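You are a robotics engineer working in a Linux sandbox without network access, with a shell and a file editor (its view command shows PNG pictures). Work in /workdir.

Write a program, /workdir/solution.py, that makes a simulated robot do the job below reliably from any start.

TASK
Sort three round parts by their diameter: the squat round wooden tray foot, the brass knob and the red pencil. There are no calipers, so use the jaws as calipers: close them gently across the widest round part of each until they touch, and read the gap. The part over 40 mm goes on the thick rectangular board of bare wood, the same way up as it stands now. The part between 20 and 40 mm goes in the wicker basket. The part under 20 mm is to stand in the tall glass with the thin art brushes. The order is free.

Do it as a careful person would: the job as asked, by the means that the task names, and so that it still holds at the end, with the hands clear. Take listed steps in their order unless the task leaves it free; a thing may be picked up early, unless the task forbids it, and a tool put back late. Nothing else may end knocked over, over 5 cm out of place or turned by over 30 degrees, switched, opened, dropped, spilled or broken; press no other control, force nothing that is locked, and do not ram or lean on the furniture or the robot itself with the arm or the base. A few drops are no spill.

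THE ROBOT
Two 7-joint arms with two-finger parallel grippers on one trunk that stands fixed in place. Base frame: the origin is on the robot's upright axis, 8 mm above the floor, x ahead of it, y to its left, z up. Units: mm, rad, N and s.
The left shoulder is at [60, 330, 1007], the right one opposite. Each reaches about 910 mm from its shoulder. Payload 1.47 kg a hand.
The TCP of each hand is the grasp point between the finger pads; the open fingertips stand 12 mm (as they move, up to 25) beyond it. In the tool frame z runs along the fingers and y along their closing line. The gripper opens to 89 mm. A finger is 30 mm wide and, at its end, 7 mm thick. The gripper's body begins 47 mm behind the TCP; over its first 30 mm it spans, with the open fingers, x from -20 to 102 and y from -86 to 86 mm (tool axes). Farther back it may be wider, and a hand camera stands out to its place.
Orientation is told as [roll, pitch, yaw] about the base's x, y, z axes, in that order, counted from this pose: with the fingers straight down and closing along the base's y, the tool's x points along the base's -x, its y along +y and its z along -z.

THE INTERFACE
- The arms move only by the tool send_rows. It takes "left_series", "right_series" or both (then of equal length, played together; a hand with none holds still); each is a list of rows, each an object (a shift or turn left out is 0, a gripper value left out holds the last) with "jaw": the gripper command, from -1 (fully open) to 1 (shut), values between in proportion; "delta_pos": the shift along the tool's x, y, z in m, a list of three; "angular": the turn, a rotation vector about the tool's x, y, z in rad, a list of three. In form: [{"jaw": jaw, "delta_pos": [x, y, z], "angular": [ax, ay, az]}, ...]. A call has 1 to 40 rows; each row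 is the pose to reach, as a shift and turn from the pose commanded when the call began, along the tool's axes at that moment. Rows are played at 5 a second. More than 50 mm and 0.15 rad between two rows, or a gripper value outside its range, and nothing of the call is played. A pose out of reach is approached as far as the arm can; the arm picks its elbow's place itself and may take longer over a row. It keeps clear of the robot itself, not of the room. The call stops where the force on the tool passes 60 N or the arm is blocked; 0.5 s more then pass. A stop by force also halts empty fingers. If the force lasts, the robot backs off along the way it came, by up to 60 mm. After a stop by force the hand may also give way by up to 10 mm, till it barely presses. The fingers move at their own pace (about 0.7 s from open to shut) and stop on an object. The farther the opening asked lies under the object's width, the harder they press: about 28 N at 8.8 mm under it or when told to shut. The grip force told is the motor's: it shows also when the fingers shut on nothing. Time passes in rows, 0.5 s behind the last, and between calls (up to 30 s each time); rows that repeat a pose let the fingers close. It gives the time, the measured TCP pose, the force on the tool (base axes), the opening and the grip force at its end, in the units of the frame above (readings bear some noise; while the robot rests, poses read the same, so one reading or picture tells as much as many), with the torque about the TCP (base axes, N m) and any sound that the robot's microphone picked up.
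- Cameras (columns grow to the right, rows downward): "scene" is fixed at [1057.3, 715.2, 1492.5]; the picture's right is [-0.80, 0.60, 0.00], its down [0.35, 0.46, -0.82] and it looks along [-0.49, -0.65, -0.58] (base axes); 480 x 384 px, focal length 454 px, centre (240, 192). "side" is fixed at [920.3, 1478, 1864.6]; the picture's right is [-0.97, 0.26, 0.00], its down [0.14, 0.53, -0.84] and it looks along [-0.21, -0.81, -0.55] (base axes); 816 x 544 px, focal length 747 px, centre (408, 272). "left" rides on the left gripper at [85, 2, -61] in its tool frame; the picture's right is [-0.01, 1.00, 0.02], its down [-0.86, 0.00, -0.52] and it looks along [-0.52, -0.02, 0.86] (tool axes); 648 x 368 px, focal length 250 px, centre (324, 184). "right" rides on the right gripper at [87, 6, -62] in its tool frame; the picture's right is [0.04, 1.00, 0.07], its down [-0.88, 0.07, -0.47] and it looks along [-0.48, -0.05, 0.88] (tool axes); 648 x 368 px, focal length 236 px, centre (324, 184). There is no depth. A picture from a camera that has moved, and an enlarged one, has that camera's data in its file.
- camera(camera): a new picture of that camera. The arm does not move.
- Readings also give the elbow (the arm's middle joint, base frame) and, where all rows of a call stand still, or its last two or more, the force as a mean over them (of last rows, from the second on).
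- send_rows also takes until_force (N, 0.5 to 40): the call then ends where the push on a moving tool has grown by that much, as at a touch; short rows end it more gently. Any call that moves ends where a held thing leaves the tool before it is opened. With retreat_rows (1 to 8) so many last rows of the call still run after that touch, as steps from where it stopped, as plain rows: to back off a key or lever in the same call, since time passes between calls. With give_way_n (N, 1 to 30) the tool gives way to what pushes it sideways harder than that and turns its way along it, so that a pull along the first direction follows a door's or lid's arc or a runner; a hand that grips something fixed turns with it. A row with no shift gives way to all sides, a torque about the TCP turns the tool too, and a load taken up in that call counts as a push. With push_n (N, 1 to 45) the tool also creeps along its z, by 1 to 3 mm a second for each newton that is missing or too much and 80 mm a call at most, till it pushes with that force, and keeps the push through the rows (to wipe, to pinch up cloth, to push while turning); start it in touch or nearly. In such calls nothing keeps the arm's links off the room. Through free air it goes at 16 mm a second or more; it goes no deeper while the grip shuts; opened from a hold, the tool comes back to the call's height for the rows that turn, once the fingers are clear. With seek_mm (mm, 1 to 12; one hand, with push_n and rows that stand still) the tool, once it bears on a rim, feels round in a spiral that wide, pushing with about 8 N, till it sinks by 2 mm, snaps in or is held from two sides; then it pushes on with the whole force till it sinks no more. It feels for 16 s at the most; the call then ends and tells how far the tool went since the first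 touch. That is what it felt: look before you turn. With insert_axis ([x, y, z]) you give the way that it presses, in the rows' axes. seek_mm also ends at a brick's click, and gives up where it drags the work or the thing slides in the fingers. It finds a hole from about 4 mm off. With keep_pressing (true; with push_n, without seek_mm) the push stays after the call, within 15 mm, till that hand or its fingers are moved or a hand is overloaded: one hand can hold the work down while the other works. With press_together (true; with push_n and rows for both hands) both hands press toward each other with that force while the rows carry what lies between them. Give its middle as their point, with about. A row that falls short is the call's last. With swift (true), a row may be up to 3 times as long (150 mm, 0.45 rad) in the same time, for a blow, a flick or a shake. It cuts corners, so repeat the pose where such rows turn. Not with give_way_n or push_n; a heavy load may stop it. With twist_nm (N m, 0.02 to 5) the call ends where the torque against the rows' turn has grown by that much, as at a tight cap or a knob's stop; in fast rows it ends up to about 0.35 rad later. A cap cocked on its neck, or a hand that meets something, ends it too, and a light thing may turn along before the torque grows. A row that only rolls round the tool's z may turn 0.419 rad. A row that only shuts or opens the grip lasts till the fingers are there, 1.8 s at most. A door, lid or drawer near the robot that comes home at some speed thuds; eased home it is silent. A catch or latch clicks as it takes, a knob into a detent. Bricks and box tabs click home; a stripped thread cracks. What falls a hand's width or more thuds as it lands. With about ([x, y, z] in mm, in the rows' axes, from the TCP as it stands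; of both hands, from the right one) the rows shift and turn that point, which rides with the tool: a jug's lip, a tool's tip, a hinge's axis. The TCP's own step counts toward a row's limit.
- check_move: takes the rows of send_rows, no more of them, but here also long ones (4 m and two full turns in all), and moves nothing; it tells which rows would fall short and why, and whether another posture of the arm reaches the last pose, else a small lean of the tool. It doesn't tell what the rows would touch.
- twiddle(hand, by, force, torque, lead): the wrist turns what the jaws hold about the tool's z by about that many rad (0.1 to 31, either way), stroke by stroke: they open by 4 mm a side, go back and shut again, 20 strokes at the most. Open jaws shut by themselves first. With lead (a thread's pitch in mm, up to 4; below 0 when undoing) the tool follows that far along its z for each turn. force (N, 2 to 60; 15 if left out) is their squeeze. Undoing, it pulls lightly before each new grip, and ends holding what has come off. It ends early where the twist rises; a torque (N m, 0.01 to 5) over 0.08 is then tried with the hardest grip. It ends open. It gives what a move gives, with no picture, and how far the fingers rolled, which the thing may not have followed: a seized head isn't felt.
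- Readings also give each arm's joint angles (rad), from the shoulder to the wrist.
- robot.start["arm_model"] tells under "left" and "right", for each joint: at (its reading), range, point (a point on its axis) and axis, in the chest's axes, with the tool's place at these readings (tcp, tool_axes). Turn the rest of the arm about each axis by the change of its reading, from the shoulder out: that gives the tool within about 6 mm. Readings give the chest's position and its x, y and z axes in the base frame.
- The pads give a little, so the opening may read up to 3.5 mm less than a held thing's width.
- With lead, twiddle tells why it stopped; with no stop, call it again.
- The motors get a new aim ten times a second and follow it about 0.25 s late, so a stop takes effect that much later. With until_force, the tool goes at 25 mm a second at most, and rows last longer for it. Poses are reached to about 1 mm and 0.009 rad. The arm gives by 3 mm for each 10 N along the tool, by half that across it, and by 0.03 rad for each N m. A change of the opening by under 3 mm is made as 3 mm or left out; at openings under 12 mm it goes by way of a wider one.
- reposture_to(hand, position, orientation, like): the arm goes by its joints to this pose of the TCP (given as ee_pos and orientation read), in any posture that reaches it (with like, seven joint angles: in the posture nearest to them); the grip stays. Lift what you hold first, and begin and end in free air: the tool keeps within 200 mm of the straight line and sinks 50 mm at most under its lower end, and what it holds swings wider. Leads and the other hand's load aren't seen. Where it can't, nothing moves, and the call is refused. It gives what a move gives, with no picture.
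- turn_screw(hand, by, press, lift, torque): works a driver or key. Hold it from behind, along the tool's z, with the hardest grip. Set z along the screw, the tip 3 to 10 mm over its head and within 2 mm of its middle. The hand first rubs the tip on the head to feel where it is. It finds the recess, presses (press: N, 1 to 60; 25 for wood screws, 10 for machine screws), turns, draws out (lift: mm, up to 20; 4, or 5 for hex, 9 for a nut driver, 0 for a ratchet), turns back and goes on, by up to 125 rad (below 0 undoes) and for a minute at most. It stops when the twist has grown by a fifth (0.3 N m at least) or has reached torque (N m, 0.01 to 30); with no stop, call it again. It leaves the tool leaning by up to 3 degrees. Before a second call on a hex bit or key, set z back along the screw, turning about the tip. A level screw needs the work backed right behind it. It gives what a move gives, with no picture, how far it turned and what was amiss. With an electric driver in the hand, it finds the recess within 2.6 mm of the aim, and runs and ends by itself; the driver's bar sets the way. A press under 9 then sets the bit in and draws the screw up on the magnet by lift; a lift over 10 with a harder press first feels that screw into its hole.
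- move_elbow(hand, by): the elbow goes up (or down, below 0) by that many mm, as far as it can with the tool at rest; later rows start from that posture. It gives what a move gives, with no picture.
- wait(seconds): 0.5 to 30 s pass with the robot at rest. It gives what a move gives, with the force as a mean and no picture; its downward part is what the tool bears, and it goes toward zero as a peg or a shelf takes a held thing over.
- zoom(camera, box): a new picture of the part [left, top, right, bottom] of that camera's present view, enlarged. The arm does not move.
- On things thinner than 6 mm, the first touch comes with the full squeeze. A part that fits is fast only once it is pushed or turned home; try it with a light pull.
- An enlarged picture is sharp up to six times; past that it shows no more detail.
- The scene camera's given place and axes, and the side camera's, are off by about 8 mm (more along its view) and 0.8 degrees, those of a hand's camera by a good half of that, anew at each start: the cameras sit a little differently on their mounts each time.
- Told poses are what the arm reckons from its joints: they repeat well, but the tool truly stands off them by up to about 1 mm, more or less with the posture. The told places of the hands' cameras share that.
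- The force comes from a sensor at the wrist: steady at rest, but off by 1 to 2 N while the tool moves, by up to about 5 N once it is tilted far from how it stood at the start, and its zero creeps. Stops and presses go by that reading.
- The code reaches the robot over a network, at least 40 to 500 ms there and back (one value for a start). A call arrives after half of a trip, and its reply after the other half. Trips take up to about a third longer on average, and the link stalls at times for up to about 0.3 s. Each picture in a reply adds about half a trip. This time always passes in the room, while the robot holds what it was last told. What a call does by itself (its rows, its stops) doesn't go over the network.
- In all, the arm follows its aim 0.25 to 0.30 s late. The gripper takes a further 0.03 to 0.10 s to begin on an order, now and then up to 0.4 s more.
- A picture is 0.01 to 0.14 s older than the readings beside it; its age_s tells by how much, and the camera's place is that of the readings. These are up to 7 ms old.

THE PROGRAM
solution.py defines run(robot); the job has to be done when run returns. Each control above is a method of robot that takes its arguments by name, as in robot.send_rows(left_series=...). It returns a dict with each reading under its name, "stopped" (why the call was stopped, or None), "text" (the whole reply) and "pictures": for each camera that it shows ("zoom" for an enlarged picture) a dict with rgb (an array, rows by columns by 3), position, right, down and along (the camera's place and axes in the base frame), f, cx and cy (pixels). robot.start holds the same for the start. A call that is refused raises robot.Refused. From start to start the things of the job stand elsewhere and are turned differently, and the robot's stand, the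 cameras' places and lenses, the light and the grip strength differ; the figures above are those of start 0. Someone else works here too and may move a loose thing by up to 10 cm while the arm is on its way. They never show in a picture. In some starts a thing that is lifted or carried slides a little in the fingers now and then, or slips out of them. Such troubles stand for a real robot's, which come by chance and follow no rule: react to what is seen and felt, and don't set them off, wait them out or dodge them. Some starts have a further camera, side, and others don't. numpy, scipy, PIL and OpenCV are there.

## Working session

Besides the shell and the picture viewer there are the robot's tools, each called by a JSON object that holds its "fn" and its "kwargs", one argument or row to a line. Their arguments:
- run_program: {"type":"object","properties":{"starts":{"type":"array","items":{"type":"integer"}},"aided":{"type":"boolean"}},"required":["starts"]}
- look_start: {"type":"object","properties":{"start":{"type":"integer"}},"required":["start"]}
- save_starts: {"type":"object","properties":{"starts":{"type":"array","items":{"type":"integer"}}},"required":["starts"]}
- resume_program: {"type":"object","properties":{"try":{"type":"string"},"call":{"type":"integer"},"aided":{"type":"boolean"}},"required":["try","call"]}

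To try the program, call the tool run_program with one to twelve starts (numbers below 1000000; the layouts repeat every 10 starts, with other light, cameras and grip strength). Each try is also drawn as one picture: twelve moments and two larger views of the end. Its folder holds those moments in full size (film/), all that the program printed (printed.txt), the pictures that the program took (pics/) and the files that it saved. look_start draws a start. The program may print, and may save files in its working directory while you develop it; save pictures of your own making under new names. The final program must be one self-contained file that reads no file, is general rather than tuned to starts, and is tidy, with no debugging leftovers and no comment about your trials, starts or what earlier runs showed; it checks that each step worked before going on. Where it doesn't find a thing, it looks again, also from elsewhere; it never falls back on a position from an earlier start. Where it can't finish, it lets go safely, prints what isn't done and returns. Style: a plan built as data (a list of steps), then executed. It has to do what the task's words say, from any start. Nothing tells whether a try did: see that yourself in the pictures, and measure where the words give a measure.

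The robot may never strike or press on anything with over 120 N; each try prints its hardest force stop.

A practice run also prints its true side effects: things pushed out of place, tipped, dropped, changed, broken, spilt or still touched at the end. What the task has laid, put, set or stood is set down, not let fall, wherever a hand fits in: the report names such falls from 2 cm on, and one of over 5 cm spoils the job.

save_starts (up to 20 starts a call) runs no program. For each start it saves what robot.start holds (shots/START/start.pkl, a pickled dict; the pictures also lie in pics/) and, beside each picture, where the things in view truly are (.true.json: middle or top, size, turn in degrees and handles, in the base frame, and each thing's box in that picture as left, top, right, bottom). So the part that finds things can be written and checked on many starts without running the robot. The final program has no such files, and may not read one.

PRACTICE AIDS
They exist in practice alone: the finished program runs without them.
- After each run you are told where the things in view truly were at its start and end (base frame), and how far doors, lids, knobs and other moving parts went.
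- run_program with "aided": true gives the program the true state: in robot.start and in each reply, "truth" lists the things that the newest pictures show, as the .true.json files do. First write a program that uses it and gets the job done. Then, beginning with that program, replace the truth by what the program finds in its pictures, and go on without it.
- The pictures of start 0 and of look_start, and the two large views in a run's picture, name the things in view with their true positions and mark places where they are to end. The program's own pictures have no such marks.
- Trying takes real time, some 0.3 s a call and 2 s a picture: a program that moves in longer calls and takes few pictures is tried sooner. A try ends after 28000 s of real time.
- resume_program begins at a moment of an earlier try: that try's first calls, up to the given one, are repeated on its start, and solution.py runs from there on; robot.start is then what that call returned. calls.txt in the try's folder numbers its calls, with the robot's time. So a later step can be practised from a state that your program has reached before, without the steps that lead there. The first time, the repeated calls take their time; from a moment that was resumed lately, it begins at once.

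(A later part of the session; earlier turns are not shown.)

View /workdir/v/a.png

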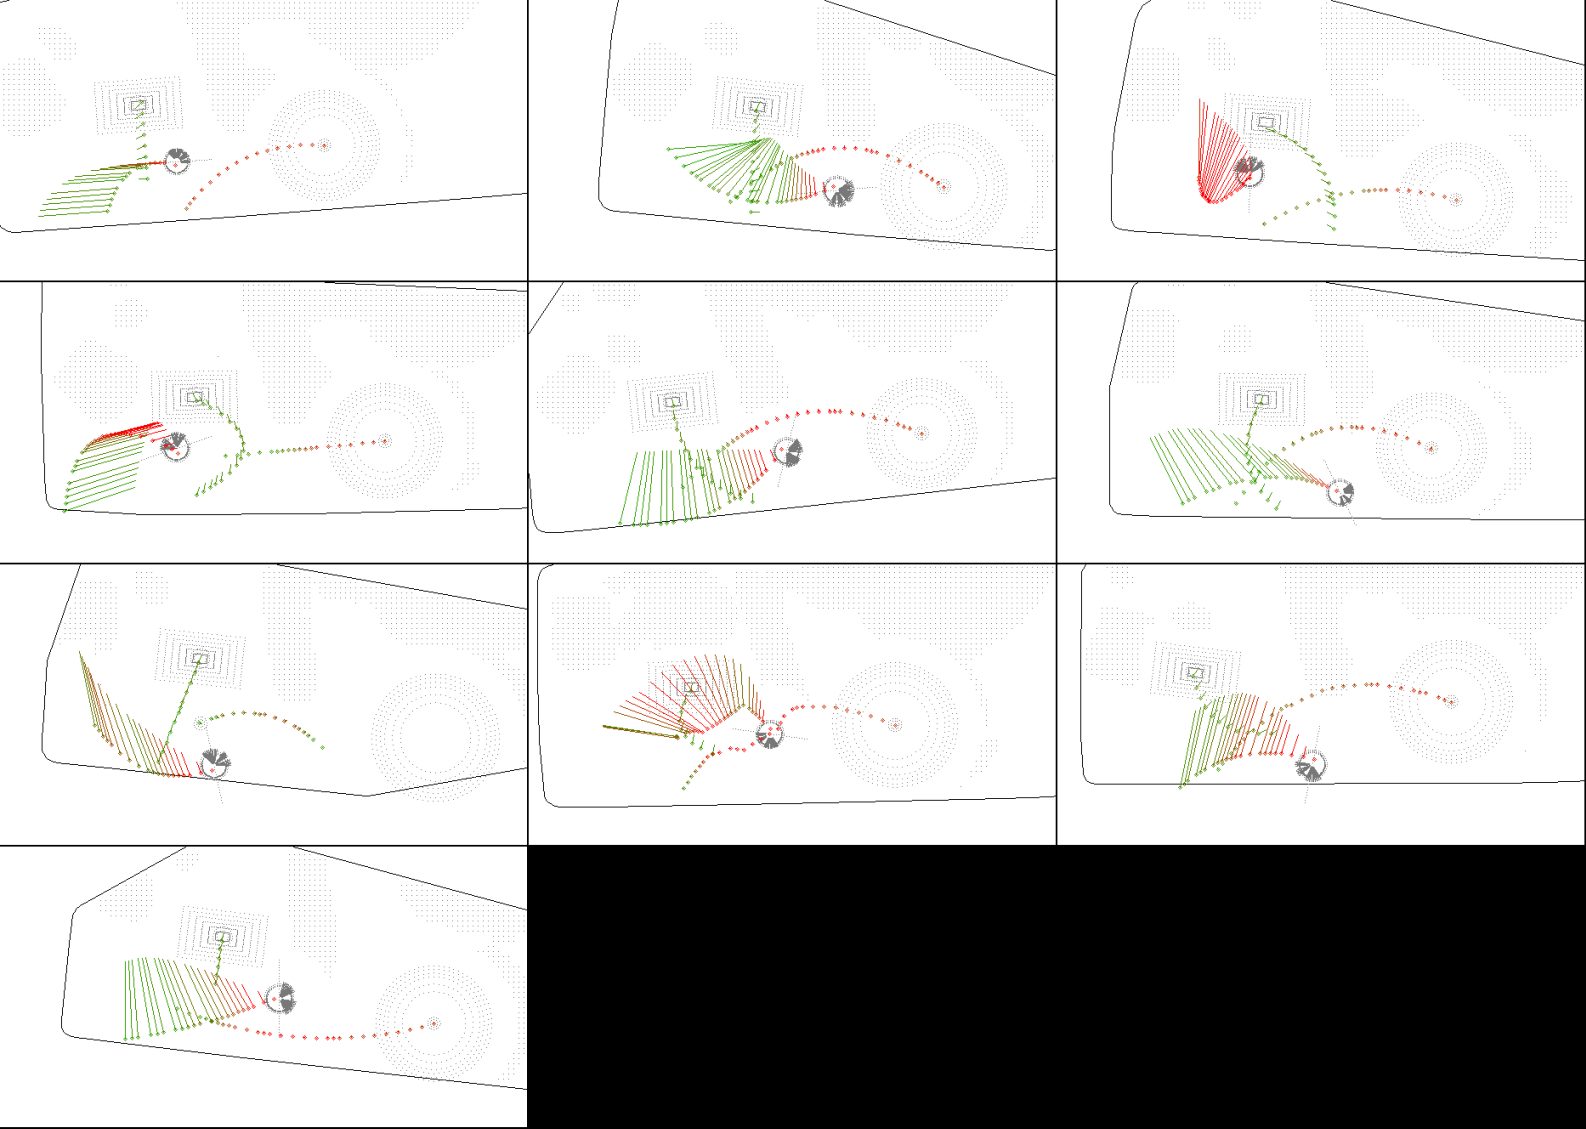

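```bash
cd /workdir && ls && wc -l src/* && cat src/a_head.py src/b_view.py src/c_cal.py
```

```text
_all.py
collect1.py
crop.py
data
dev.py
dev_common.py
lg.sh
mk.py
o1
o2
pics
runs
shots
show.py
solution.py
spy.py
src
st.sh
start0
sv.py
t2.py
t3.py
t4.py
t5.py
t6.py
t7.py
t8.py
t9.py
t_cal.py
tr.py
v
  106 src/a_head.py
   56 src/b_view.py
   90 src/c_cal.py
  319 src/d_find.py
  105 src/e_scene.py
  173 src/f_robot.py
  263 src/g_plan.py
  208 src/h_job.py
 1320 total
"""Sort three round parts by their diameter, with the jaws as calipers.

The hand cameras survey the bench, refine their own mounts and find the things by their shapes.
Each part is then gauged between the jaws and carried to the place that the reading calls for.
Lengths are in mm, angles in rad, and places in the base frame unless noted otherwise.
"""
import itertools
from dataclasses import dataclass, field, replace

import cv2
import numpy as np
from scipy import ndimage, optimize, spatial
from scipy.spatial.transform import Rotation

HANDS = ("left", "right")
SIDE = {"left": 1, "right": -1}
OTHER = {"left": "right", "right": "left"}
UP = np.array([0.0, 0.0, 1.0])
FINGERS_DOWN = np.diag([-1.0, 1.0, -1.0])
FULL_OPENING = 88.7


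class Failure(Exception):
    """A step did not work out."""


# ---------------------------------------------------------------- geometry

def norm(v):
    return np.linalg.norm(v, axis=-1)


def unit(v):
    v = np.asarray(v, float)
    return v / np.maximum(norm(v), 1e-9)[..., None]


def heading(angle):
    """Level unit vector, or vectors, at this angle about the upright."""
    return np.stack([np.cos(angle), np.sin(angle), np.zeros_like(angle)], -1)


def bearing(v):
    return np.arctan2(v[..., 1], v[..., 0])


def wrap(angle):
    return (angle + np.pi) % (2 * np.pi) - np.pi


def turn(rotvec):
    return Rotation.from_rotvec(rotvec).as_matrix()


def tool_axes(azimuth, tilt):
    """Jaws level, the camera on the azimuth's side, the fingers leaning that way by tilt."""
    x = np.cos(tilt) * heading(azimuth) + np.sin(tilt) * UP
    z = np.sin(tilt) * heading(azimuth) - np.cos(tilt) * UP
    return np.c_[x, np.cross(z, x), z]


@dataclass
class Pose:
    pos: np.ndarray
    axes: np.ndarray

    def to_base(self, points):
        return self.pos + np.asarray(points) @ self.axes.T

    def to_local(self, points):
        return (np.asarray(points) - self.pos) @ self.axes

    def shifted(self, by):
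        return Pose(self.pos + by, self.axes)

    def at_height(self, z):
        return Pose(np.r_[self.pos[:2], z], self.axes)

    def turn_to(self, other):
        return Rotation.from_matrix(self.axes.T @ other.axes).as_rotvec()

    def steps_to(self, other, shift, angle):
        """Evenly spaced poses up to the other one, at most shift and angle apart."""
        way, swing = other.pos - self.pos, self.turn_to(other)
        count = int(np.ceil(max(norm(way) / shift, norm(swing) / angle, 1e-6)))
        shares = np.arange(1, count + 1) / count
        return [Pose(self.pos + share * way, self.axes @ turned)
                for share, turned in zip(shares, turn(shares[:, None] * swing))]


def fingertip(opening):
    """How far the fingertips stand beyond the TCP; they swing on links 55 mm long."""
    return np.sqrt(55.0 ** 2 - (opening / 2 - 8.9) ** 2) - 30.0


def finger_boxes(opening):
    """Pads, their backs, knuckles and outer links as (x, y, z) ranges in the tool frame."""
    half, tip = opening / 2, fingertip(opening)
    one = [((-16, 16), (half, half + 7), (tip - 41, tip)),
           ((-8, 8), (half + 7, half + 13), (tip - 41, tip - 7)),
           ((-13, 13), (min(half + 4, 20), half + 19), (-47, tip - 41)),
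           ((-6, 6), (half + 19, half + 36), (tip - 72, tip - 50)),
           ((-6, 6), (half + 36, 56 + 0.69 * half), (tip - 90, tip - 59))]
    return one + [(x, (-y[1], -y[0]), z) for x, y, z in one]


# ---------------------------------------------------------------- pictures

@dataclass
class Grid:
    """Square cells on a level plane; rows run along x, columns along y."""
    low: np.ndarray
    high: np.ndarray
    step: float

    @classmethod
    def around(cls, centre, reach, step):
        return cls(centre[:2] - reach, centre[:2] + reach, step)

    def points(self, z):
        x, y = np.meshgrid(*(np.arange(a, b, self.step) for a, b in zip(self.low, self.high)), indexing="ij")
        return np.dstack([x, y, np.full_like(x, z, float)]).astype(np.float32)

    def place(self, cells, z):
        xy = self.low + np.asarray(cells, float) * self.step
        return np.concatenate([xy, np.full_like(xy[..., :1], z)], -1)


class View:
    """A picture from a hand's camera, with the camera's place."""

    def __init__(self, picture, hand, tool, opening, mount=np.zeros(6)):
        self.hand, self.tool, self.rgb, self.f = hand, tool, picture["rgb"], picture["f"]
        self.centre = np.array([picture["cx"], picture["cy"]]) - 0.5
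        self.told = Pose(np.array(picture["position"]), np.c_[picture["right"], picture["down"], picture["along"]])
        self.correct(mount)
        self.tone = cv2.GaussianBlur(np.log(self.rgb.astype(np.float32) + 16), (0, 0), 0.6)
        clear = np.ones(self.rgb.shape[:2], np.uint8)
        for box in finger_boxes(opening)[:3] + finger_boxes(opening)[5:8]:
            corners = tool.to_base(list(itertools.product(*(np.array(box) + (-4, 4)))))
            cv2.fillConvexPoly(clear, cv2.convexHull(self.project(corners).astype(np.int32)), 0)
        self.clear = clear

    def correct(self, mount):
        """Shift and turn the told camera place by the error of its mount."""
        self.eye = Pose(self.told.to_base(mount[:3]), self.told.axes @ turn(mount[3:]))

    def project(self, points):
        local = self.eye.to_local(points)
        return self.centre + self.f * local[..., :2] / np.maximum(local[..., 2:], 1.0)

    def rays(self, pixels):
        flat = (np.asarray(pixels) - self.centre) / self.f
        return unit(np.concatenate([flat, np.ones_like(flat[..., :1])], -1) @ self.eye.axes.T)

    def sample(self, points):
        """Logarithmic colours at a 2-D array of points, and which of the points are in sight."""
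        pixels = self.project(points).astype(np.float32)
        return (cv2.remap(self.tone, pixels, None, cv2.INTER_LINEAR, borderMode=cv2.BORDER_REPLICATE),
                cv2.remap(self.clear, pixels, None, cv2.INTER_NEAREST) > 0)


# ---------------------------------------------------------------- camera mounts and bench height

WORKSPACE = Grid(np.array([380.0, -760.0]), np.array([1060.0, 700.0]), 1.6)
USUAL_BENCH = 800.0


def blur(image, cells):
    return cv2.GaussianBlur(image.astype(np.float32), (0, 0), cells)


def disc(cells):
    return cv2.getStructuringElement(cv2.MORPH_ELLIPSE, (2 * cells + 1,) * 2)


def shrink(mask, cells):
    return cv2.erode(mask.astype(np.uint8), disc(cells)) > 0


def grow(mask, cells):
    return cv2.dilate(mask.astype(np.uint8), disc(cells)) > 0


def texture(view, points, cells, noise):
    """Brightness at the points with its local contrast evened out, and which points are in sight."""
    tone, seen = view.sample(points)
    grey = tone.mean(2) - blur(tone.mean(2), cells)
    return seen * grey / (np.sqrt(blur(grey * grey, cells + 2)) + noise), seen


def features(view):
    flat, seen = texture(view, WORKSPACE.points(USUAL_BENCH), 10, 0.02)
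    image = np.clip(128 + 50 * flat, 0, 255).astype(np.uint8)
    sift = cv2.SIFT_create(1500, contrastThreshold=0.02, enable_precise_upscale=True)
    spots = list({s.pt: s for s in sift.detect(image, shrink(seen, 4).astype(np.uint8))}.values())
    for spot in spots:
        spot.angle = 0
    spots, codes = sift.compute(image, spots)
    return view.project(WORKSPACE.place(np.reshape([s.pt[::-1] for s in spots], (-1, 2)), USUAL_BENCH)), codes


def cross_rays(a, b, pixels_a, pixels_b):
    """By how many pixels the rays of two views miss each other, and where they come nearest."""
    ray_a, ray_b, base = a.rays(pixels_a), b.rays(pixels_b), b.eye.pos - a.eye.pos
    normal = np.cross(ray_a, ray_b)
    depth = (np.cross(base, ray_b) * normal).sum(1) / np.maximum((normal ** 2).sum(1), 1e-12)
    miss = a.f * (normal @ base) / np.hypot(norm(np.cross(base, ray_a)), norm(np.cross(base, ray_b)))
    return miss, a.eye.pos + depth[:, None] * ray_a


def calibrate(views):
    """Correct the views so that the rays to matched features meet; gives each mount's error."""
    pairs = []
    found = [(view, *features(view)) for view in views]
    for (a, pixels_a, codes_a), (b, pixels_b, codes_b) in itertools.combinations(found, 2):
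        if min(len(pixels_a), len(pixels_b)) < 2:
            continue
        index = np.array([(best.queryIdx, best.trainIdx) for best, second in cv2.BFMatcher().knnMatch(codes_a, codes_b, 2)
                          if best.distance < 0.75 * second.distance], int).reshape(-1, 2)
        index = index[abs(cross_rays(a, b, pixels_a[index[:, 0]], pixels_b[index[:, 1]])[0]) < 12]
        pairs.append((a, b, pixels_a[index[:, 0]], pixels_b[index[:, 1]]))

    def mounts(x):
        return dict(zip(HANDS, x.reshape(2, 6) * [4, 4, 9, 0.008, 0.008, 0.008]))

    def misses(x):
        for view in views:
            view.correct(mounts(x)[view.hand])
        return np.concatenate([cross_rays(*pair)[0] for pair in pairs] + [0.1 * x])

    x = np.zeros(12)
    for scale in (2, 0.5, 0.3):
        x = optimize.least_squares(misses, x, loss="cauchy", f_scale=scale).x
    if (abs(misses(x)) < 0.4).sum() < 100:
        raise Failure("the hand cameras show too little to check their mounts")
    return mounts(x)


def bench_height(views):
    """The height at which the views, laid flat, agree over the largest area."""
    def agreement(z, step):
        points = replace(WORKSPACE, step=step).points(z)
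        flats = [texture(view, points, 2, 0.002) for view in views]
        count = sum(seen.astype(int) for _, seen in flats)
        products = sum(flat for flat, _ in flats) ** 2 - sum(flat ** 2 for flat, _ in flats)
        return (products / np.maximum(count * (count - 1), 12)).mean()

    rough = max(USUAL_BENCH + np.arange(-70, 71, 7), key=lambda z: agreement(z, 6))
    return float(max(rough + np.arange(-9, 7), key=lambda z: agreement(z, 3)))
```

```bash
cd /workdir && cat src/d_find.py
```

```text
# ---------------------------------------------------------------- finding the things

@dataclass
class Thing:
    """What is known of a thing; pos is the middle of its underside."""
    name: str
    pos: np.ndarray
    radius: float
    height: float
    length: float = 0.0
    yaw: float = 0.0
    score: float = 0.0

    @property
    def axis(self):
        return heading(self.yaw)

    @property
    def top(self):
        return self.pos + self.height * UP


FERRULE_SHARE, POINT_SHARE = 0.142, 0.078  # of a pencil's length, at either end of its red shaft
AROUND = heading(np.linspace(0, 2 * np.pi, 48, endpoint=False))


def outline(thing, view):
    """Points round the thing's outline in this view, in order."""
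    if thing.name in ("foot", "knob"):
        rounding = 0.5 * thing.radius
        middle = thing.top - rounding * UP
        ray = unit(middle - view.eye.pos)
        normals = unit(AROUND - np.outer(AROUND @ ray, ray))
        return middle + rounding * normals + (thing.radius - rounding) * unit(normals * [1, 1, 0])
    if thing.name == "board":
        corners = np.array([(1, 1), (-1, 1), (-1, -1), (1, -1), (1, 1)]) * (thing.length / 2, thing.radius)
        edge = np.vstack([np.linspace(a, b, 18, endpoint=False) for a, b in itertools.pairwise(corners)])
        return thing.top + edge @ [thing.axis, np.cross(UP, thing.axis)]
    count = 160 if thing.name == "basket" else 72
    return thing.top + thing.radius * heading(np.linspace(0, 2 * np.pi, count, endpoint=False))


def steepness(view, points):
    """Weight of a view for these points: views from straight above count the most."""
    return unit(view.eye.pos - points)[..., 2] ** 2


def outline_evidence(thing, view, faint):
    """How plainly the outline shows at each of its points, from -1 to 1, and which are in sight."""
    points = outline(thing, view)
    rays = points - view.eye.pos
    along = unit(np.roll(points, -1, 0) - np.roll(points, 1, 0))
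    out = unit(np.cross(rays, along))
    if thing.name == "basket":
        tone, seen = view.sample(points + np.array([-12, -8, -4, 4, 8, 12])[:, None, None] * out)
        step = tone[3:].mean(0) - tone[:3].mean(0)
        strength = 2 * step[:, 1] - step[:, 0]
        return strength / (abs(strength) + 2 * faint), seen.all(0)
    pixel = (rays @ view.eye.axes[:, 2:]) / view.f
    if thing.name == "glass":
        reach = 1.2 + 1.6 * pixel
        tone, seen = view.sample(np.array([points + reach * out, points - reach * out, points]))
        strength = (tone[:2] - tone[2]).mean(2).min(0)
        return strength / (abs(strength) + faint), seen.all(0)
    tone, seen = view.sample(points + 1.3 * pixel * np.array([out, -out, 3 * out, -3 * out, along, -along]))
    step = tone[0] - tone[1]
    across = np.maximum(1.5 * norm(step) - 0.5 * ((tone[2] - tone[3]) * unit(step)).sum(1), 0)
    lengthwise = norm(tone[4] - tone[5])
    return (across - lengthwise) / (across + lengthwise + faint), seen.all(0)


def outline_score(thing, views, faint=0.06):
    """Mean evidence over the part of the outline in sight; less where little of it is."""
    evidence, seen = np.array([outline_evidence(thing, view, faint) for view in views]).swapaxes(0, 1)
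    weights = np.array([steepness(view, thing.top) for view in views])
    return weights @ (evidence * seen).mean(1) / max(weights @ seen.mean(1), 0.35 * weights.sum())


def refine(thing, views, shift=2.0, **steps):
    """Fit the thing's place, and the measures named in steps, to its outline in the views."""
    def changed(x):
        measures = {name: getattr(thing, name) + step * by for (name, step), by in zip(steps.items(), x[2:])}
        return replace(thing, pos=thing.pos + shift * np.r_[x[:2], 0], **measures)

    start = np.vstack([np.zeros(2 + len(steps)), np.eye(2 + len(steps))])
    fit = optimize.minimize(lambda x: -outline_score(changed(x), views, 0.25), start[0], method="Nelder-Mead",
                            options={"initial_simplex": start, "xatol": 0.05, "fatol": 1e-3, "maxfev": 250})
    return replace(changed(fit.x), score=outline_score(changed(fit.x), views))


def edge_field(views, grid, z):
    """Edges that the views agree on at this height, as (cos, sin) of twice their normal's angle."""
    points = grid.points(z)
    total, weight = 0.0, 0.0
    for view in views:
        tone, seen = view.sample(points)
        dx, dy = cv2.Sobel(tone, -1, 0, 1, scale=0.25), cv2.Sobel(tone, -1, 1, 0, scale=0.25)
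        xx, yy, xy = (np.einsum("ijk,ijk->ij", a, b) for a, b in ((dx, dx), (dy, dy), (dx, dy)))
        share = seen * cv2.resize(steepness(view, points[::8, ::8]), seen.shape[::-1]).astype(np.float32)
        total += np.array([xx - yy, 2 * xy]) * (share / (xx + yy + 0.06 ** 2))
        weight += share
    return total / np.maximum(weight, 0.2 * len(views))


def match_outline(edges, offsets, angles):
    """Mean agreement of a (cos, sin) field with the angles along an outline, put at every cell."""
    half = int(abs(offsets).max()) + 2
    kernels = np.zeros((2, 2 * half + 1, 2 * half + 1), np.float32)
    for kernel, part in zip(kernels, (np.cos, np.sin)):
        np.add.at(kernel, tuple(np.round(offsets[:, :2] + half).astype(int).T), part(angles) / len(angles))
    return sum(cv2.filter2D(e, -1, k, borderType=cv2.BORDER_CONSTANT) for e, k in zip(edges, kernels))


def match_ring(edges, radius, order=2):
    angles = np.linspace(0, 2 * np.pi, 180, endpoint=False)
    return match_outline(edges, radius * heading(angles), order * angles)


def best_matches(grid, options, count):
    """The best separate places from pairs of a thing and its score map."""
    things, best, which = [], -np.inf, 0
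    for thing, scores in options:
        which, best = np.where(scores > best, len(things), which), np.maximum(scores, best)
        things.append(thing)
    peaks = np.argwhere(best == ndimage.maximum_filter(best, int(40 / grid.step)))
    peaks = peaks[np.argsort(-best[tuple(peaks.T)])[:count]]
    return [replace(things[which[i, j]], pos=grid.place((i, j), things[0].pos[2]), score=best[i, j]) for i, j in peaks]


def flat_map(views, points):
    """The median colour of the points over the views, once these are evened out; NaN out of sight."""
    samples = [view.sample(points) for view in views]
    stack = np.array([np.where(seen[..., None], tone, np.nan) for tone, seen in samples])

    def median(values):
        count = np.isfinite(values).sum(0, keepdims=True)
        return np.take_along_axis(np.sort(values, 0), np.r_[np.maximum(count - 1, 0) // 2, count // 2], 0).mean(0)

    casts = median((stack - median(stack))[:, ::3, ::3].reshape(len(views), -1, 3).swapaxes(0, 1))
    return median(stack - casts[:, None, None])


def face(thing, views):
    """How much the brightness varies over a round part's top, and how much yellower than pink it is."""
    spots = thing.top - 0.25 * thing.radius * UP + np.linspace(0.15, 0.7, 5)[:, None, None] * thing.radius * AROUND
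    tones = [tone[seen] for tone, seen in (view.sample(spots) for view in views) if seen.mean() > 0.6]
    return np.median([(t[:, 1].std(), (t[:, 1] - t[:, 2]).mean()) for t in tones], 0) if tones else np.full(2, np.nan)


def plainest(things, least):
    """The thing with the best score, if that is good enough."""
    return max((thing for thing in things if thing.score > least), key=lambda thing: thing.score, default=None)


def find_foot(views, grid, z):
    edges = edge_field(views, grid, z + 14)
    options = ((Thing("foot", z * UP, r, 1.13 * r), match_ring(edges, r / grid.step)) for r in (21, 22.5, 24, 25.5))
    found = (refine(thing, views, height=2) for thing in best_matches(grid, options, 4))
    return plainest((t for t in found if face(t, views)[0] < 0.14), 0.3)


def find_knob(views, grid, z):
    edges = edge_field(views, grid, z + 20)
    options = ((Thing("knob", z * UP, r, 27), match_ring(edges, r / grid.step)) for r in (13, 14.5, 16, 17.5))
    found = (refine(thing, views, radius=1, height=2) for thing in best_matches(grid, options, 5))
    return plainest((t for t in found if 11 < t.radius < 20 and (face(t, views) > (0.1, 0.22)).all()), 0.3)


def find_board(views, grid, z):
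    grid = replace(grid, step=3.0)
    edges = np.array([blur(e, 0.8) for e in edge_field(views, grid, z + 18)])

    def option(yaw, scale):
        thing = Thing("board", z * UP, 60 * scale, 18, 200 * scale, yaw)
        edge = outline(thing, None)
        along = np.roll(edge, -1, 0) - edge
        return thing, match_outline(edges, (edge + along / 2) / grid.step, 2 * bearing(along) + np.pi)

    def wooden(thing):
        tone = flat_map(views, np.linspace(thing.top, outline(thing, None), 12)[5:-1])
        tone = tone[np.isfinite(tone[..., 0])]
        return len(tone) > 0 and np.median(tone[:, 0]) > np.log(100) and np.median(tone[:, 0] - tone[:, 2]) > 0.12

    options = itertools.starmap(option, itertools.product(np.radians(np.arange(0, 180, 3)), (0.93, 1, 1.07)))
    found = (refine(t, views, radius=2, length=4, yaw=0.02, height=2) for t in best_matches(grid, options, 3) if wooden(t))
    return plainest((t for t in found if 10 < t.height < 30), 0.4)


def find_glass(views, grid, z):
    grid = replace(grid, step=2.0)

    def options():
        for height in range(128, 181, 4):
            edges = edge_field(views, grid, z + height)
            for radius in (0.195 * height, 0.208 * height, 0.22 * height):
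                yield Thing("glass", z * UP, radius, height), match_ring(edges, radius / grid.step)

    found = (refine(thing, views, 1.0, radius=1, height=2) for thing in best_matches(grid, options(), 4))
    return plainest((t for t in found if 0.17 < t.radius / t.height < 0.25), 0.15)


def find_basket(views, grid, z):
    """A wide ring that is dark brown inside and lighter outside."""
    grid = replace(grid, step=4.0)

    def options():
        for height in (70, 82, 94):
            slopes, count = 0.0, 0
            for view in views:
                tone, seen = view.sample(grid.points(z + height))
                light = blur(2 * tone[..., 1] - tone[..., 0], 1.5)
                slope = np.array(np.gradient(light))
                slopes, count = slopes + seen * slope / (np.hypot(*slope) + 0.05), count + seen
            slopes = (slopes / np.maximum(count, 0.4 * len(views))).astype(np.float32)
            for radius in range(115, 181, 5):
                yield Thing("basket", z * UP, radius, height), match_ring(slopes, radius / grid.step, 1)

    return plainest((refine(thing, views, 4, radius=4, height=6) for thing in best_matches(grid, options(), 2)), 0.5)


def redness(tone):
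    return np.nan_to_num(tone[..., 0] - tone[..., 1]).astype(np.float32)


def trace_pencil(rough, views):
    """Follow the red shaft to its ends; the pencil's axis runs from the ferrule to the point."""
    along, across = np.arange(-150.0, 150), np.arange(-10, 10.1, 0.5)
    centre, yaw = rough.pos + rough.radius * UP, rough.yaw
    for _ in range(3):
        axis, side = heading(yaw), heading(yaw + np.pi / 2)
        tone = flat_map(views, centre + along[:, None, None] * axis + across[:, None] * side)
        red = redness(tone)
        red = np.maximum(red - np.maximum(red[:, :4].mean(1), red[:, -4:].mean(1))[:, None], 0)
        profile = ndimage.uniform_filter1d(red, 7).max(1)
        gain = np.r_[0, np.cumsum(profile - 0.45 * np.median(profile[110:190]))]
        last = np.argmax(gain - np.minimum.accumulate(gain))
        first = np.argmin(gain[:last + 1])
        if not 108 < last - first < 170:
            return replace(rough, score=0)
        weights = red[first:last] ** 2 + 1e-9
        slope, offset = np.polyfit(along[first:last], weights @ across / weights.sum(1), 1, w=profile[first:last])
        middle = along[first:last].mean()
        centre, yaw = centre + middle * axis + (offset + slope * middle) * side, yaw + slope
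    warmth = np.pad(np.nan_to_num(tone[:, 18:23, 0] - tone[:, 18:23, 2], nan=0.25).mean(1), 10, "edge")
    if warmth[first + 2:first + 7].mean() > warmth[last + 13:last + 18].mean():
        yaw += np.pi
    length = (last - first) / (1 - FERRULE_SHARE - POINT_SHARE)
    centre = centre - heading(yaw) * length * (FERRULE_SHARE - POINT_SHARE) / 2
    return replace(rough, pos=centre - rough.radius * UP, yaw=wrap(yaw), length=length,
                   score=np.percentile(profile[first:last], 25))


def find_pencil(views, grid, z):
    ridges = np.minimum(cv2.morphologyEx(redness(flat_map(views, grid.points(z + 5))), cv2.MORPH_TOPHAT, disc(5)), 0.35)
    offsets = np.dstack(np.mgrid[-40:41, -40:41]) * grid.step

    def option(yaw):
        along, across = abs(offsets @ heading(yaw)[:2]), abs(offsets @ heading(yaw + np.pi / 2)[:2])
        core, flanks = (along < 58) & (across < 2.5), (along < 58) & (abs(across - 9) < 2)
        return Thing("pencil", z * UP, 4, 8, yaw=yaw), cv2.filter2D(ridges, -1, core / core.sum() - flanks / flanks.sum())

    roughs = best_matches(grid, map(option, np.radians(np.arange(0, 180, 3))), 5)
    return plainest((trace_pencil(rough, views) for rough in roughs if rough.score > 0.08), 0.15)


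def find_brushes(views, glass):
    """Points along the brushes: the lines leaning on the glass's rim that look dark in nearly all views."""
    angles, leans = np.radians(np.arange(0, 360, 5)), np.array([0.06, 0.1, 0.14, 0.2])
    rest = glass.top + (glass.radius - 7) * heading(angles)
    slant = UP + leans[:, None, None] * heading(angles)
    points = (rest + slant * np.linspace(-0.35, 0.15, 16)[:, None, None, None] * glass.height).reshape(16, -1, 3)
    total, weight = 0.0, 1e-6
    for view in views:
        tone, seen = view.sample(points)
        if seen.mean() > 0.9:
            green = tone[..., 1]
            dark = np.clip((np.percentile(green, 75) - green - 0.1) / 0.4, 0, 1).mean(0)
            total, weight = total + steepness(view, glass.top) * np.log(dark + 0.1), weight + steepness(view, glass.top)
    scores = (np.exp(total / weight) - np.full(points.shape[1], 0.1)).reshape(len(leans), -1)
    taken = scores.max(0) > 0.5 * scores.max()
    slant = slant[max(1, scores[:, taken].sum(1).argmax()), taken]
    return (rest[taken] + slant * np.linspace(-0.9, 0.6, 31)[:, None, None] * glass.height).reshape(-1, 3)


def map_bench(views, grid, z):
    """The bench top's outline, and the cells on it whose colour departs from the top's smooth shading."""
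    tone = blur(flat_map(views, grid.points(z + 10)), 0.7)
    smooth = shrink(norm(np.dstack(np.gradient(tone, axis=(0, 1)))) < 0.05, 2)
    tint = np.nan_to_num(tone) @ np.array([[1, -1, 0], [0, 1, -1], [0.06, 0.06, 0.06]]).T
    x, y = np.indices(smooth.shape) / max(smooth.shape)
    terms = np.dstack([x ** 0, x, y, x * x, x * y, y * y])
    labels, _ = ndimage.label(smooth)
    bare = labels == 1 + np.bincount(labels.ravel(), minlength=2)[1:].argmax()
    for count in (1, 3, 3, 6, 6):
        shading = terms[..., :count] @ np.linalg.lstsq(terms[bare][:, :count], tint[bare], rcond=None)[0]
        departure = norm(tint - shading)
        bare = smooth & (departure < max(0.045, np.median(departure[bare])))
    hull = cv2.convexHull(np.argwhere(grow(shrink(bare, 8), 11)).astype(np.int32))[:, 0]
    inside = cv2.fillConvexPoly(np.zeros(bare.shape, np.uint8), hull[:, ::-1].copy(), 1)
    return grid.place(hull, z), grid.place(np.argwhere(grow(shrink(shrink(inside, 2) & ~bare, 7), 4)), z)


def sight_again(thing, view):
    """The thing as one close view shows it, or None if it is not about where it was."""
    if thing.name == "pencil":
        fresh = trace_pencil(thing, [view])
        fresh.yaw = thing.yaw + wrap(2 * (fresh.yaw - thing.yaw)) / 2
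    elif thing.name in ("foot", "knob"):
        fresh = max((refine(replace(thing, pos=thing.pos + off), [view], radius=1) for off in 3 * AROUND[::16]), key=lambda t: t.score)
    else:
        fresh = refine(thing, [view], 3, radius=2, length=0.02 * thing.length, yaw=0.02)
    dbg("again", thing.name, "score %.2f" % fresh.score, fresh.pos - thing.pos, "r %.1f %.1f" % (thing.radius, fresh.radius), "L %.0f %.0f" % (thing.length, fresh.length))
    return fresh if fresh.score > 0.25 and norm(fresh.pos - thing.pos) < 12 else None


FINDERS = {"foot": find_foot, "knob": find_knob, "pencil": find_pencil,
           "board": find_board, "basket": find_basket, "glass": find_glass}
```

```bash
cd /workdir && cat src/e_scene.py src/f_robot.py
```

```text
# ---------------------------------------------------------------- the bench and what is on it

PARTS = ("foot", "knob", "pencil")
PLACES = ("board", "basket", "glass")


def ring(centre, radius, spacing):
    return centre + radius * heading(np.linspace(0, 2 * np.pi, int(2 * np.pi * radius / spacing) + 1, endpoint=False))


def surface(thing):
    """Points on the thing, close enough together to keep a hand off it."""
    if thing.name == "pencil":
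        return thing.top + np.outer(np.linspace(-0.5, 0.5, 30) * thing.length, thing.axis)
    if thing.name == "board":
        return np.linspace(thing.top, outline(thing, None), 7).reshape(-1, 3)
    if thing.name == "basket":
        profile, spacing = [(0.55, 0.2), (0.68, 0.45), (0.8, 0.75), (0.87, 1.05), (0.94, 1.1), (1, 1.05), (1, 0.85)], 12
    elif thing.name == "glass":
        profile, spacing = [(0.93, 1.01), (1.04, 1.01)] + [(0.84 + 0.09 * h, h) for h in np.arange(0.1, 1, 0.06)], 5
    else:
        profile, spacing = [(1, 0.3), (1, 0.75), (0.6, 1), (0, 1)], 6
    return np.vstack([ring(thing.pos + h * thing.height * UP, r * thing.radius, spacing) for r, h in profile])


def floor_of(place):
    """The middle of the surface that things rest on there."""
    return place.pos + (1 if place.name == "board" else 0.09) * place.height * UP


def level_distance(thing, points):
    """How far the points lie outside the thing's footprint; negative inside."""
    offset = (points - thing.pos) * [1, 1, 0]
    if not thing.length:
        return norm(offset) - thing.radius
    return np.maximum(abs(offset @ thing.axis) - thing.length / 2, abs(offset @ np.cross(UP, thing.axis)) - thing.radius)


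@dataclass
class Scene:
    z: float = USUAL_BENCH
    things: dict = field(default_factory=dict)
    border: np.ndarray = None
    clutter: np.ndarray = None
    brushes: np.ndarray = None

    def place_of(self, part):
        """The name of what the part rests on or in."""
        for name, share in (("board", 0), ("basket", 0.35), ("glass", 0)):
            if name in self.things and level_distance(self.things[name], part.pos) < -share * self.things[name].radius:
                return name
        return "bench"

    def search(self, name, views):
        """The thing as the views show it, or None; parts are also looked for on the board and in the basket."""
        find = FINDERS[name]
        if name in PLACES:
            return find(views, WORKSPACE, self.z)
        found = {"bench": find(views, WORKSPACE, self.z)}
        for place in {"board", "basket"} & set(self.things):
            floor = floor_of(self.things[place])
            found[place] = find(views, Grid.around(floor, 120, WORKSPACE.step), floor[2])
        return plainest((part for place, part in found.items() if part and self.place_of(part) == place), 0)

    def complete(self, views):
        """Add those of the missing things that the views show; gives the names of the others."""
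        for name in PLACES + PARTS:
            if name not in self.things and (thing := self.search(name, views)):
                self.things[name] = thing
        return [name for name in PLACES + PARTS if name not in self.things]

    def chart(self, views):
        """Note the bench's edge, the brushes, and whatever lies about besides the things of the job."""
        self.border, cells = map_bench(views, replace(WORKSPACE, step=3.0), self.z)
        cells = np.unique(np.round(cells[:, :2] / 12) * 12, axis=0)
        cells = np.c_[cells, np.full(len(cells), self.z)]
        for thing in self.things.values():
            cells = cells[level_distance(thing, cells) > 25 + 0.4 * thing.height]
        self.clutter = np.vstack([cells + height * UP for height in (20, 45, 70)])
        self.brushes = find_brushes(views, self.things["glass"]) if "glass" in self.things else np.zeros((0, 3))

    def obstacles(self, *without):
        solids = [surface(thing) for name, thing in self.things.items() if name not in without]
        return np.vstack(solids + [self.brushes] + ([] if "clutter" in without else [self.clutter]))

    def inset(self, point):
        """How far inside the bench's edge a point lies."""
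        return cv2.pointPolygonTest(self.border[:, :2].astype(np.float32), (float(point[0]), float(point[1])), True)

    def free_spots(self, part):
        """Places on the bench where the part could be laid, roomiest first; their radius is the room left."""
        nearest = spatial.KDTree(self.obstacles(part.name)[:, :2])
        points = Grid(np.array([480.0, -240.0]), np.array([780.0, 400.0]), 20.0).points(self.z).reshape(-1, 3)
        spots = []
        for yaw in np.radians([-45, 0, 45, 90] if part.length else [0]):
            lines = points[:, None] + np.linspace(-0.5, 0.5, 5)[:, None] * part.length * heading(yaw)
            rooms = np.minimum(nearest.query(lines[..., :2])[0].min(1), [min(map(self.inset, line)) for line in lines]) - part.radius
            for _ in range(5 if part.length else 10):
                best = rooms.argmax()
                if rooms[best] > 20:
                    spots.append(Thing("bench", points[best].astype(float), rooms[best], 0, yaw=yaw))
                rooms[norm(points - points[best]) < 110] = 0
        return sorted(spots, key=lambda spot: -spot.radius)


# ---------------------------------------------------------------- the robot

HAND_BOXES = [((-25, 31), (-51, 51), (-85, -47)), ((-38, 38), (-51, 51), (-185, -85)),  # body
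              ((-57, -30), (-17, 17), (-121, -80)),  # box on its back
              ((30, 115), (-25, 25), (-130, -47))]  # camera and bracket
UPPER_ARM, FOREARM, WRIST_OFFSET, WRIST_BEHIND_TCP, LINK_RADIUS = 298.0, 351.0, 76.0, 247.0, 52.0


def segment_distance(points, a, b):
    share = np.clip((points - a) @ (b - a) / max((b - a) @ (b - a), 1e-9), 0, 1)
    return norm(points - a - share[:, None] * (b - a))


def hand_clearance(pose, opening, obstacles):
    """Distance from the hand to the nearest obstacle, up to 40 mm."""
    local = pose.to_local(obstacles)
    local = local[(abs(local - (30, 0, -80)) < (125, 126, 145)).all(1)]
    boxes = np.array(finger_boxes(opening) + HAND_BOXES)
    outside = np.maximum(abs(local[:, None] - boxes.mean(2)) - np.ptp(boxes, axis=2) / 2, 0)
    return np.sqrt(np.einsum("ijk,ijk->ij", outside, outside).min(initial=1600))


@dataclass
class Arm:
    """The reach and bulk of one arm with its elbow up."""
    shoulder: np.ndarray

    def wrist(self, pose):
        return pose.to_base(WRIST_OFFSET * unit(pose.to_local(self.shoulder) * [1, 1, 0]) - WRIST_BEHIND_TCP * UP)

    def spare_reach(self, pose):
        """How much farther the arm could stretch at this pose."""
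        return UPPER_ARM + FOREARM - norm(self.wrist(pose) - self.shoulder)

    def clearance(self, pose, opening, obstacles):
        """Distance from the hand, the wrist and the forearm to the nearest obstacle, up to 40 mm."""
        wrist = self.wrist(pose)
        back, span = unit(self.shoulder - wrist), norm(self.shoulder - wrist)
        along = np.clip((span ** 2 + FOREARM ** 2 - UPPER_ARM ** 2) / (2 * span * FOREARM), -1, 1)
        elbow = wrist + FOREARM * (along * back + np.sqrt(1 - along ** 2) * unit(UP - back[2] * back))
        joints = np.array([*pose.to_base([-190 * UP, -WRIST_BEHIND_TCP * UP]), wrist, elbow])
        tall = obstacles[obstacles[:, 2] > joints[:, 2].min() - LINK_RADIUS - 40]
        links = min(segment_distance(tall, *link).min(initial=np.inf) for link in itertools.pairwise(joints))
        return min(links - LINK_RADIUS, hand_clearance(pose, opening, obstacles))

    def outward(self, pose):
        return bearing(self.wrist(pose) - self.shoulder)

    def twist(self, pose):
        """The hand's turn about the upright against the arm; the last joint ends just short of half a turn."""
        return wrap(bearing(pose.axes[:, 1]) + np.pi / 2 - self.outward(pose))

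    def drawn_in(self, pose):
        """The pose, moved toward the shoulder if it is out of reach."""
        for _ in range(3):
            if (lack := 12 - self.spare_reach(pose)) < 1:
                break
            pose = pose.shifted(-lack * heading(self.outward(pose)))
        return pose

    def swing(self, start, end, detour):
        """Poses on a bow from start to end that lean and roll evenly, the way round that the wrist allows."""
        normal = np.cross(start.axes[:, 2], end.axes[:, 2])
        lean = unit(normal) * np.arctan2(norm(normal), start.axes[:, 2] @ end.axes[:, 2])
        rough = self.outward(start) + self.twist(start) - self.outward(end) - self.twist(end)
        roll = rough + wrap(start.turn_to(Pose(end.pos, turn(-lean) @ end.axes))[2] - rough)
        way = end.pos - start.pos
        bow = 4 * detour * unit(np.cross(UP, way))
        count = 3 + int(max(np.hypot(norm(way[:2]), 2.3 * detour) / 30, abs(roll) / 0.2))
        return [Pose(start.pos + share * way + share * (1 - share) * bow,
                     turn(share * lean) @ start.axes @ turn(share * roll * UP)) for share in np.linspace(0, 1, count)]


def densify(start, path, shift, angle=0.13):
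    return [pose for a, b in itertools.pairwise([start, *path]) for pose in a.steps_to(b, shift, angle)]


def evenly(start, path, shift, angle=0.13):
    """The path in even steps of at most shift and angle."""
    poses = [start, *densify(start, path, shift / 8, angle / 8)]
    lengths = np.cumsum([max(norm(b.pos - a.pos) / shift, norm(a.turn_to(b)) / angle) for a, b in itertools.pairwise(poses)])
    marks = np.linspace(0, lengths[-1], int(lengths[-1] / 0.9) + 2)[1:]
    return [poses[1 + abs(lengths - mark).argmin()] for mark in marks]


class Rig:
    """The robot's controls in terms of poses in the base frame."""

    def __init__(self, robot):
        self.robot, self.reading = robot, robot.start
        chest = Pose(np.array(self.reading["chest position"]), np.array(self.reading["chest axes"]).T)
        self.arms = {hand: Arm(chest.to_base(self.reading["arm_model"][hand]["point"][0])) for hand in HANDS}
        self.mounts = {hand: np.zeros(6) for hand in HANDS}
        self.first_views = {hand: self.view(hand, self.reading["pictures"][hand]) for hand in HANDS}

    def pose(self, hand):
        axes = Rotation.from_euler("xyz", self.reading[f"{hand}_orientation"]).as_matrix() @ FINGERS_DOWN
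        return Pose(np.array(self.reading[f"{hand}_ee_pos"]), axes)

    def opening(self, hand):
        return self.reading[f"{hand}_width"]

    def squeeze(self, hand):
        return self.reading[f"{hand}_gripper_force"]

    def rows(self, hand, poses):
        start = self.pose(hand)
        return [{"delta_pos": (start.to_local(pose.pos) / 1000).tolist(), "angular": start.turn_to(pose).tolist()}
                for pose in poses]

    def move(self, paths, shift=42.0, **options):
        """Take each named hand along its path, so far a row; gives the reason if the robot stopped on the way."""
        paths = {hand: evenly(self.pose(hand), path, shift) for hand, path in paths.items()}
        count = max(map(len, paths.values()))
        for chunk in np.array_split(np.arange(count), (count + 38) // 39):
            series = {f"{hand}_series": self.rows(hand, [path[min(i, len(path) - 1)] for i in [*chunk, chunk[-1]]])
                      for hand, path in paths.items()}
            self.reading = self.robot.send_rows(**series, **options)
            if self.reading["stopped"]:
                return self.reading["stopped"]
        return None

    def reaches(self, hand, *legs):
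        """Whether the arm can follow these paths, one after the other."""
        poses = [leg[i] for leg in legs for i in np.unique(np.linspace(0, len(leg) - 1, 40 // len(legs)).astype(int))]
        return "every row is in reach" in self.robot.check_move(**{f"{hand}_series": self.rows(hand, poses)})["text"]

    def reposture(self, hand, pose):
        """Go by the joints to this pose, with the elbow up and the wrist in the middle of its range."""
        orientation = Rotation.from_matrix(pose.axes @ FINGERS_DOWN).as_euler("xyz")
        self.reading = self.robot.reposture_to(hand=hand, position=pose.pos.tolist(), orientation=orientation.tolist(),
                                               like=[0, -0.6, 0, 1.7, 0, 1, 0])

    def set_jaws(self, hand, *openings):
        """Drive the jaws through these openings, one a row."""
        rows = [{"jaw": float(np.clip(1 - 2 * opening / FULL_OPENING, -1, 1))} for opening in (*openings, openings[-1])]
        self.reading = self.robot.send_rows(**{f"{hand}_series": rows})
        if self.reading["stopped"]:
            self.reading = self.robot.send_rows(**{f"{hand}_series": rows[-2:]})

    def close_to_touch(self, hand, expected):
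        """Close the jaws a millimetre at a time until they touch something, and give the gap then.

        The gripper makes no change under 3 mm, so each step goes by way of a wider opening.
        """
        for asked in np.arange(min(self.opening(hand) - 4, 1.15 * expected + 3), max(0.8 * expected - 3, 2), -1.0):
            self.set_jaws(hand, asked + 4.5, asked)
            if self.squeeze(hand) > 0.9 and self.opening(hand) > max(asked, 2):
                return self.opening(hand)
        raise Failure("the jaws met nothing")

    def aiming(self, hand, eye, target, azimuth):
        """The hand's pose that puts its camera at eye, looking at the target, with the picture's top toward azimuth."""
        first, along = self.first_views[hand], unit(np.subtract(target, eye))
        right = unit(np.cross(along, heading(azimuth)))
        axes = np.c_[right, np.cross(along, right), along] @ first.told.axes.T @ first.tool.axes
        return Pose(eye - axes @ first.tool.to_local(first.told.pos), axes)

    def view(self, hand, picture):
        return View(picture, hand, self.pose(hand), self.opening(hand), self.mounts[hand])

    def look(self, hand):
        return self.view(hand, self.robot.camera(camera=hand)["pictures"][hand])

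    def zoom(self, view, point, reach):
        """The part of a present view that lies within reach of the point, enlarged."""
        size = np.array(view.rgb.shape[1::-1])
        share = np.clip(2 * reach * view.f / max(view.eye.to_local(point)[2], 1) / size[1], 1 / 6, 1)
        corner = np.clip(view.project(point) - share * size / 2, 0, (1 - share) * size)
        box = np.r_[corner, corner + share * size].astype(int).tolist()
        return self.view(view.hand, self.robot.zoom(camera=view.hand, box=box)["pictures"]["zoom"])
```

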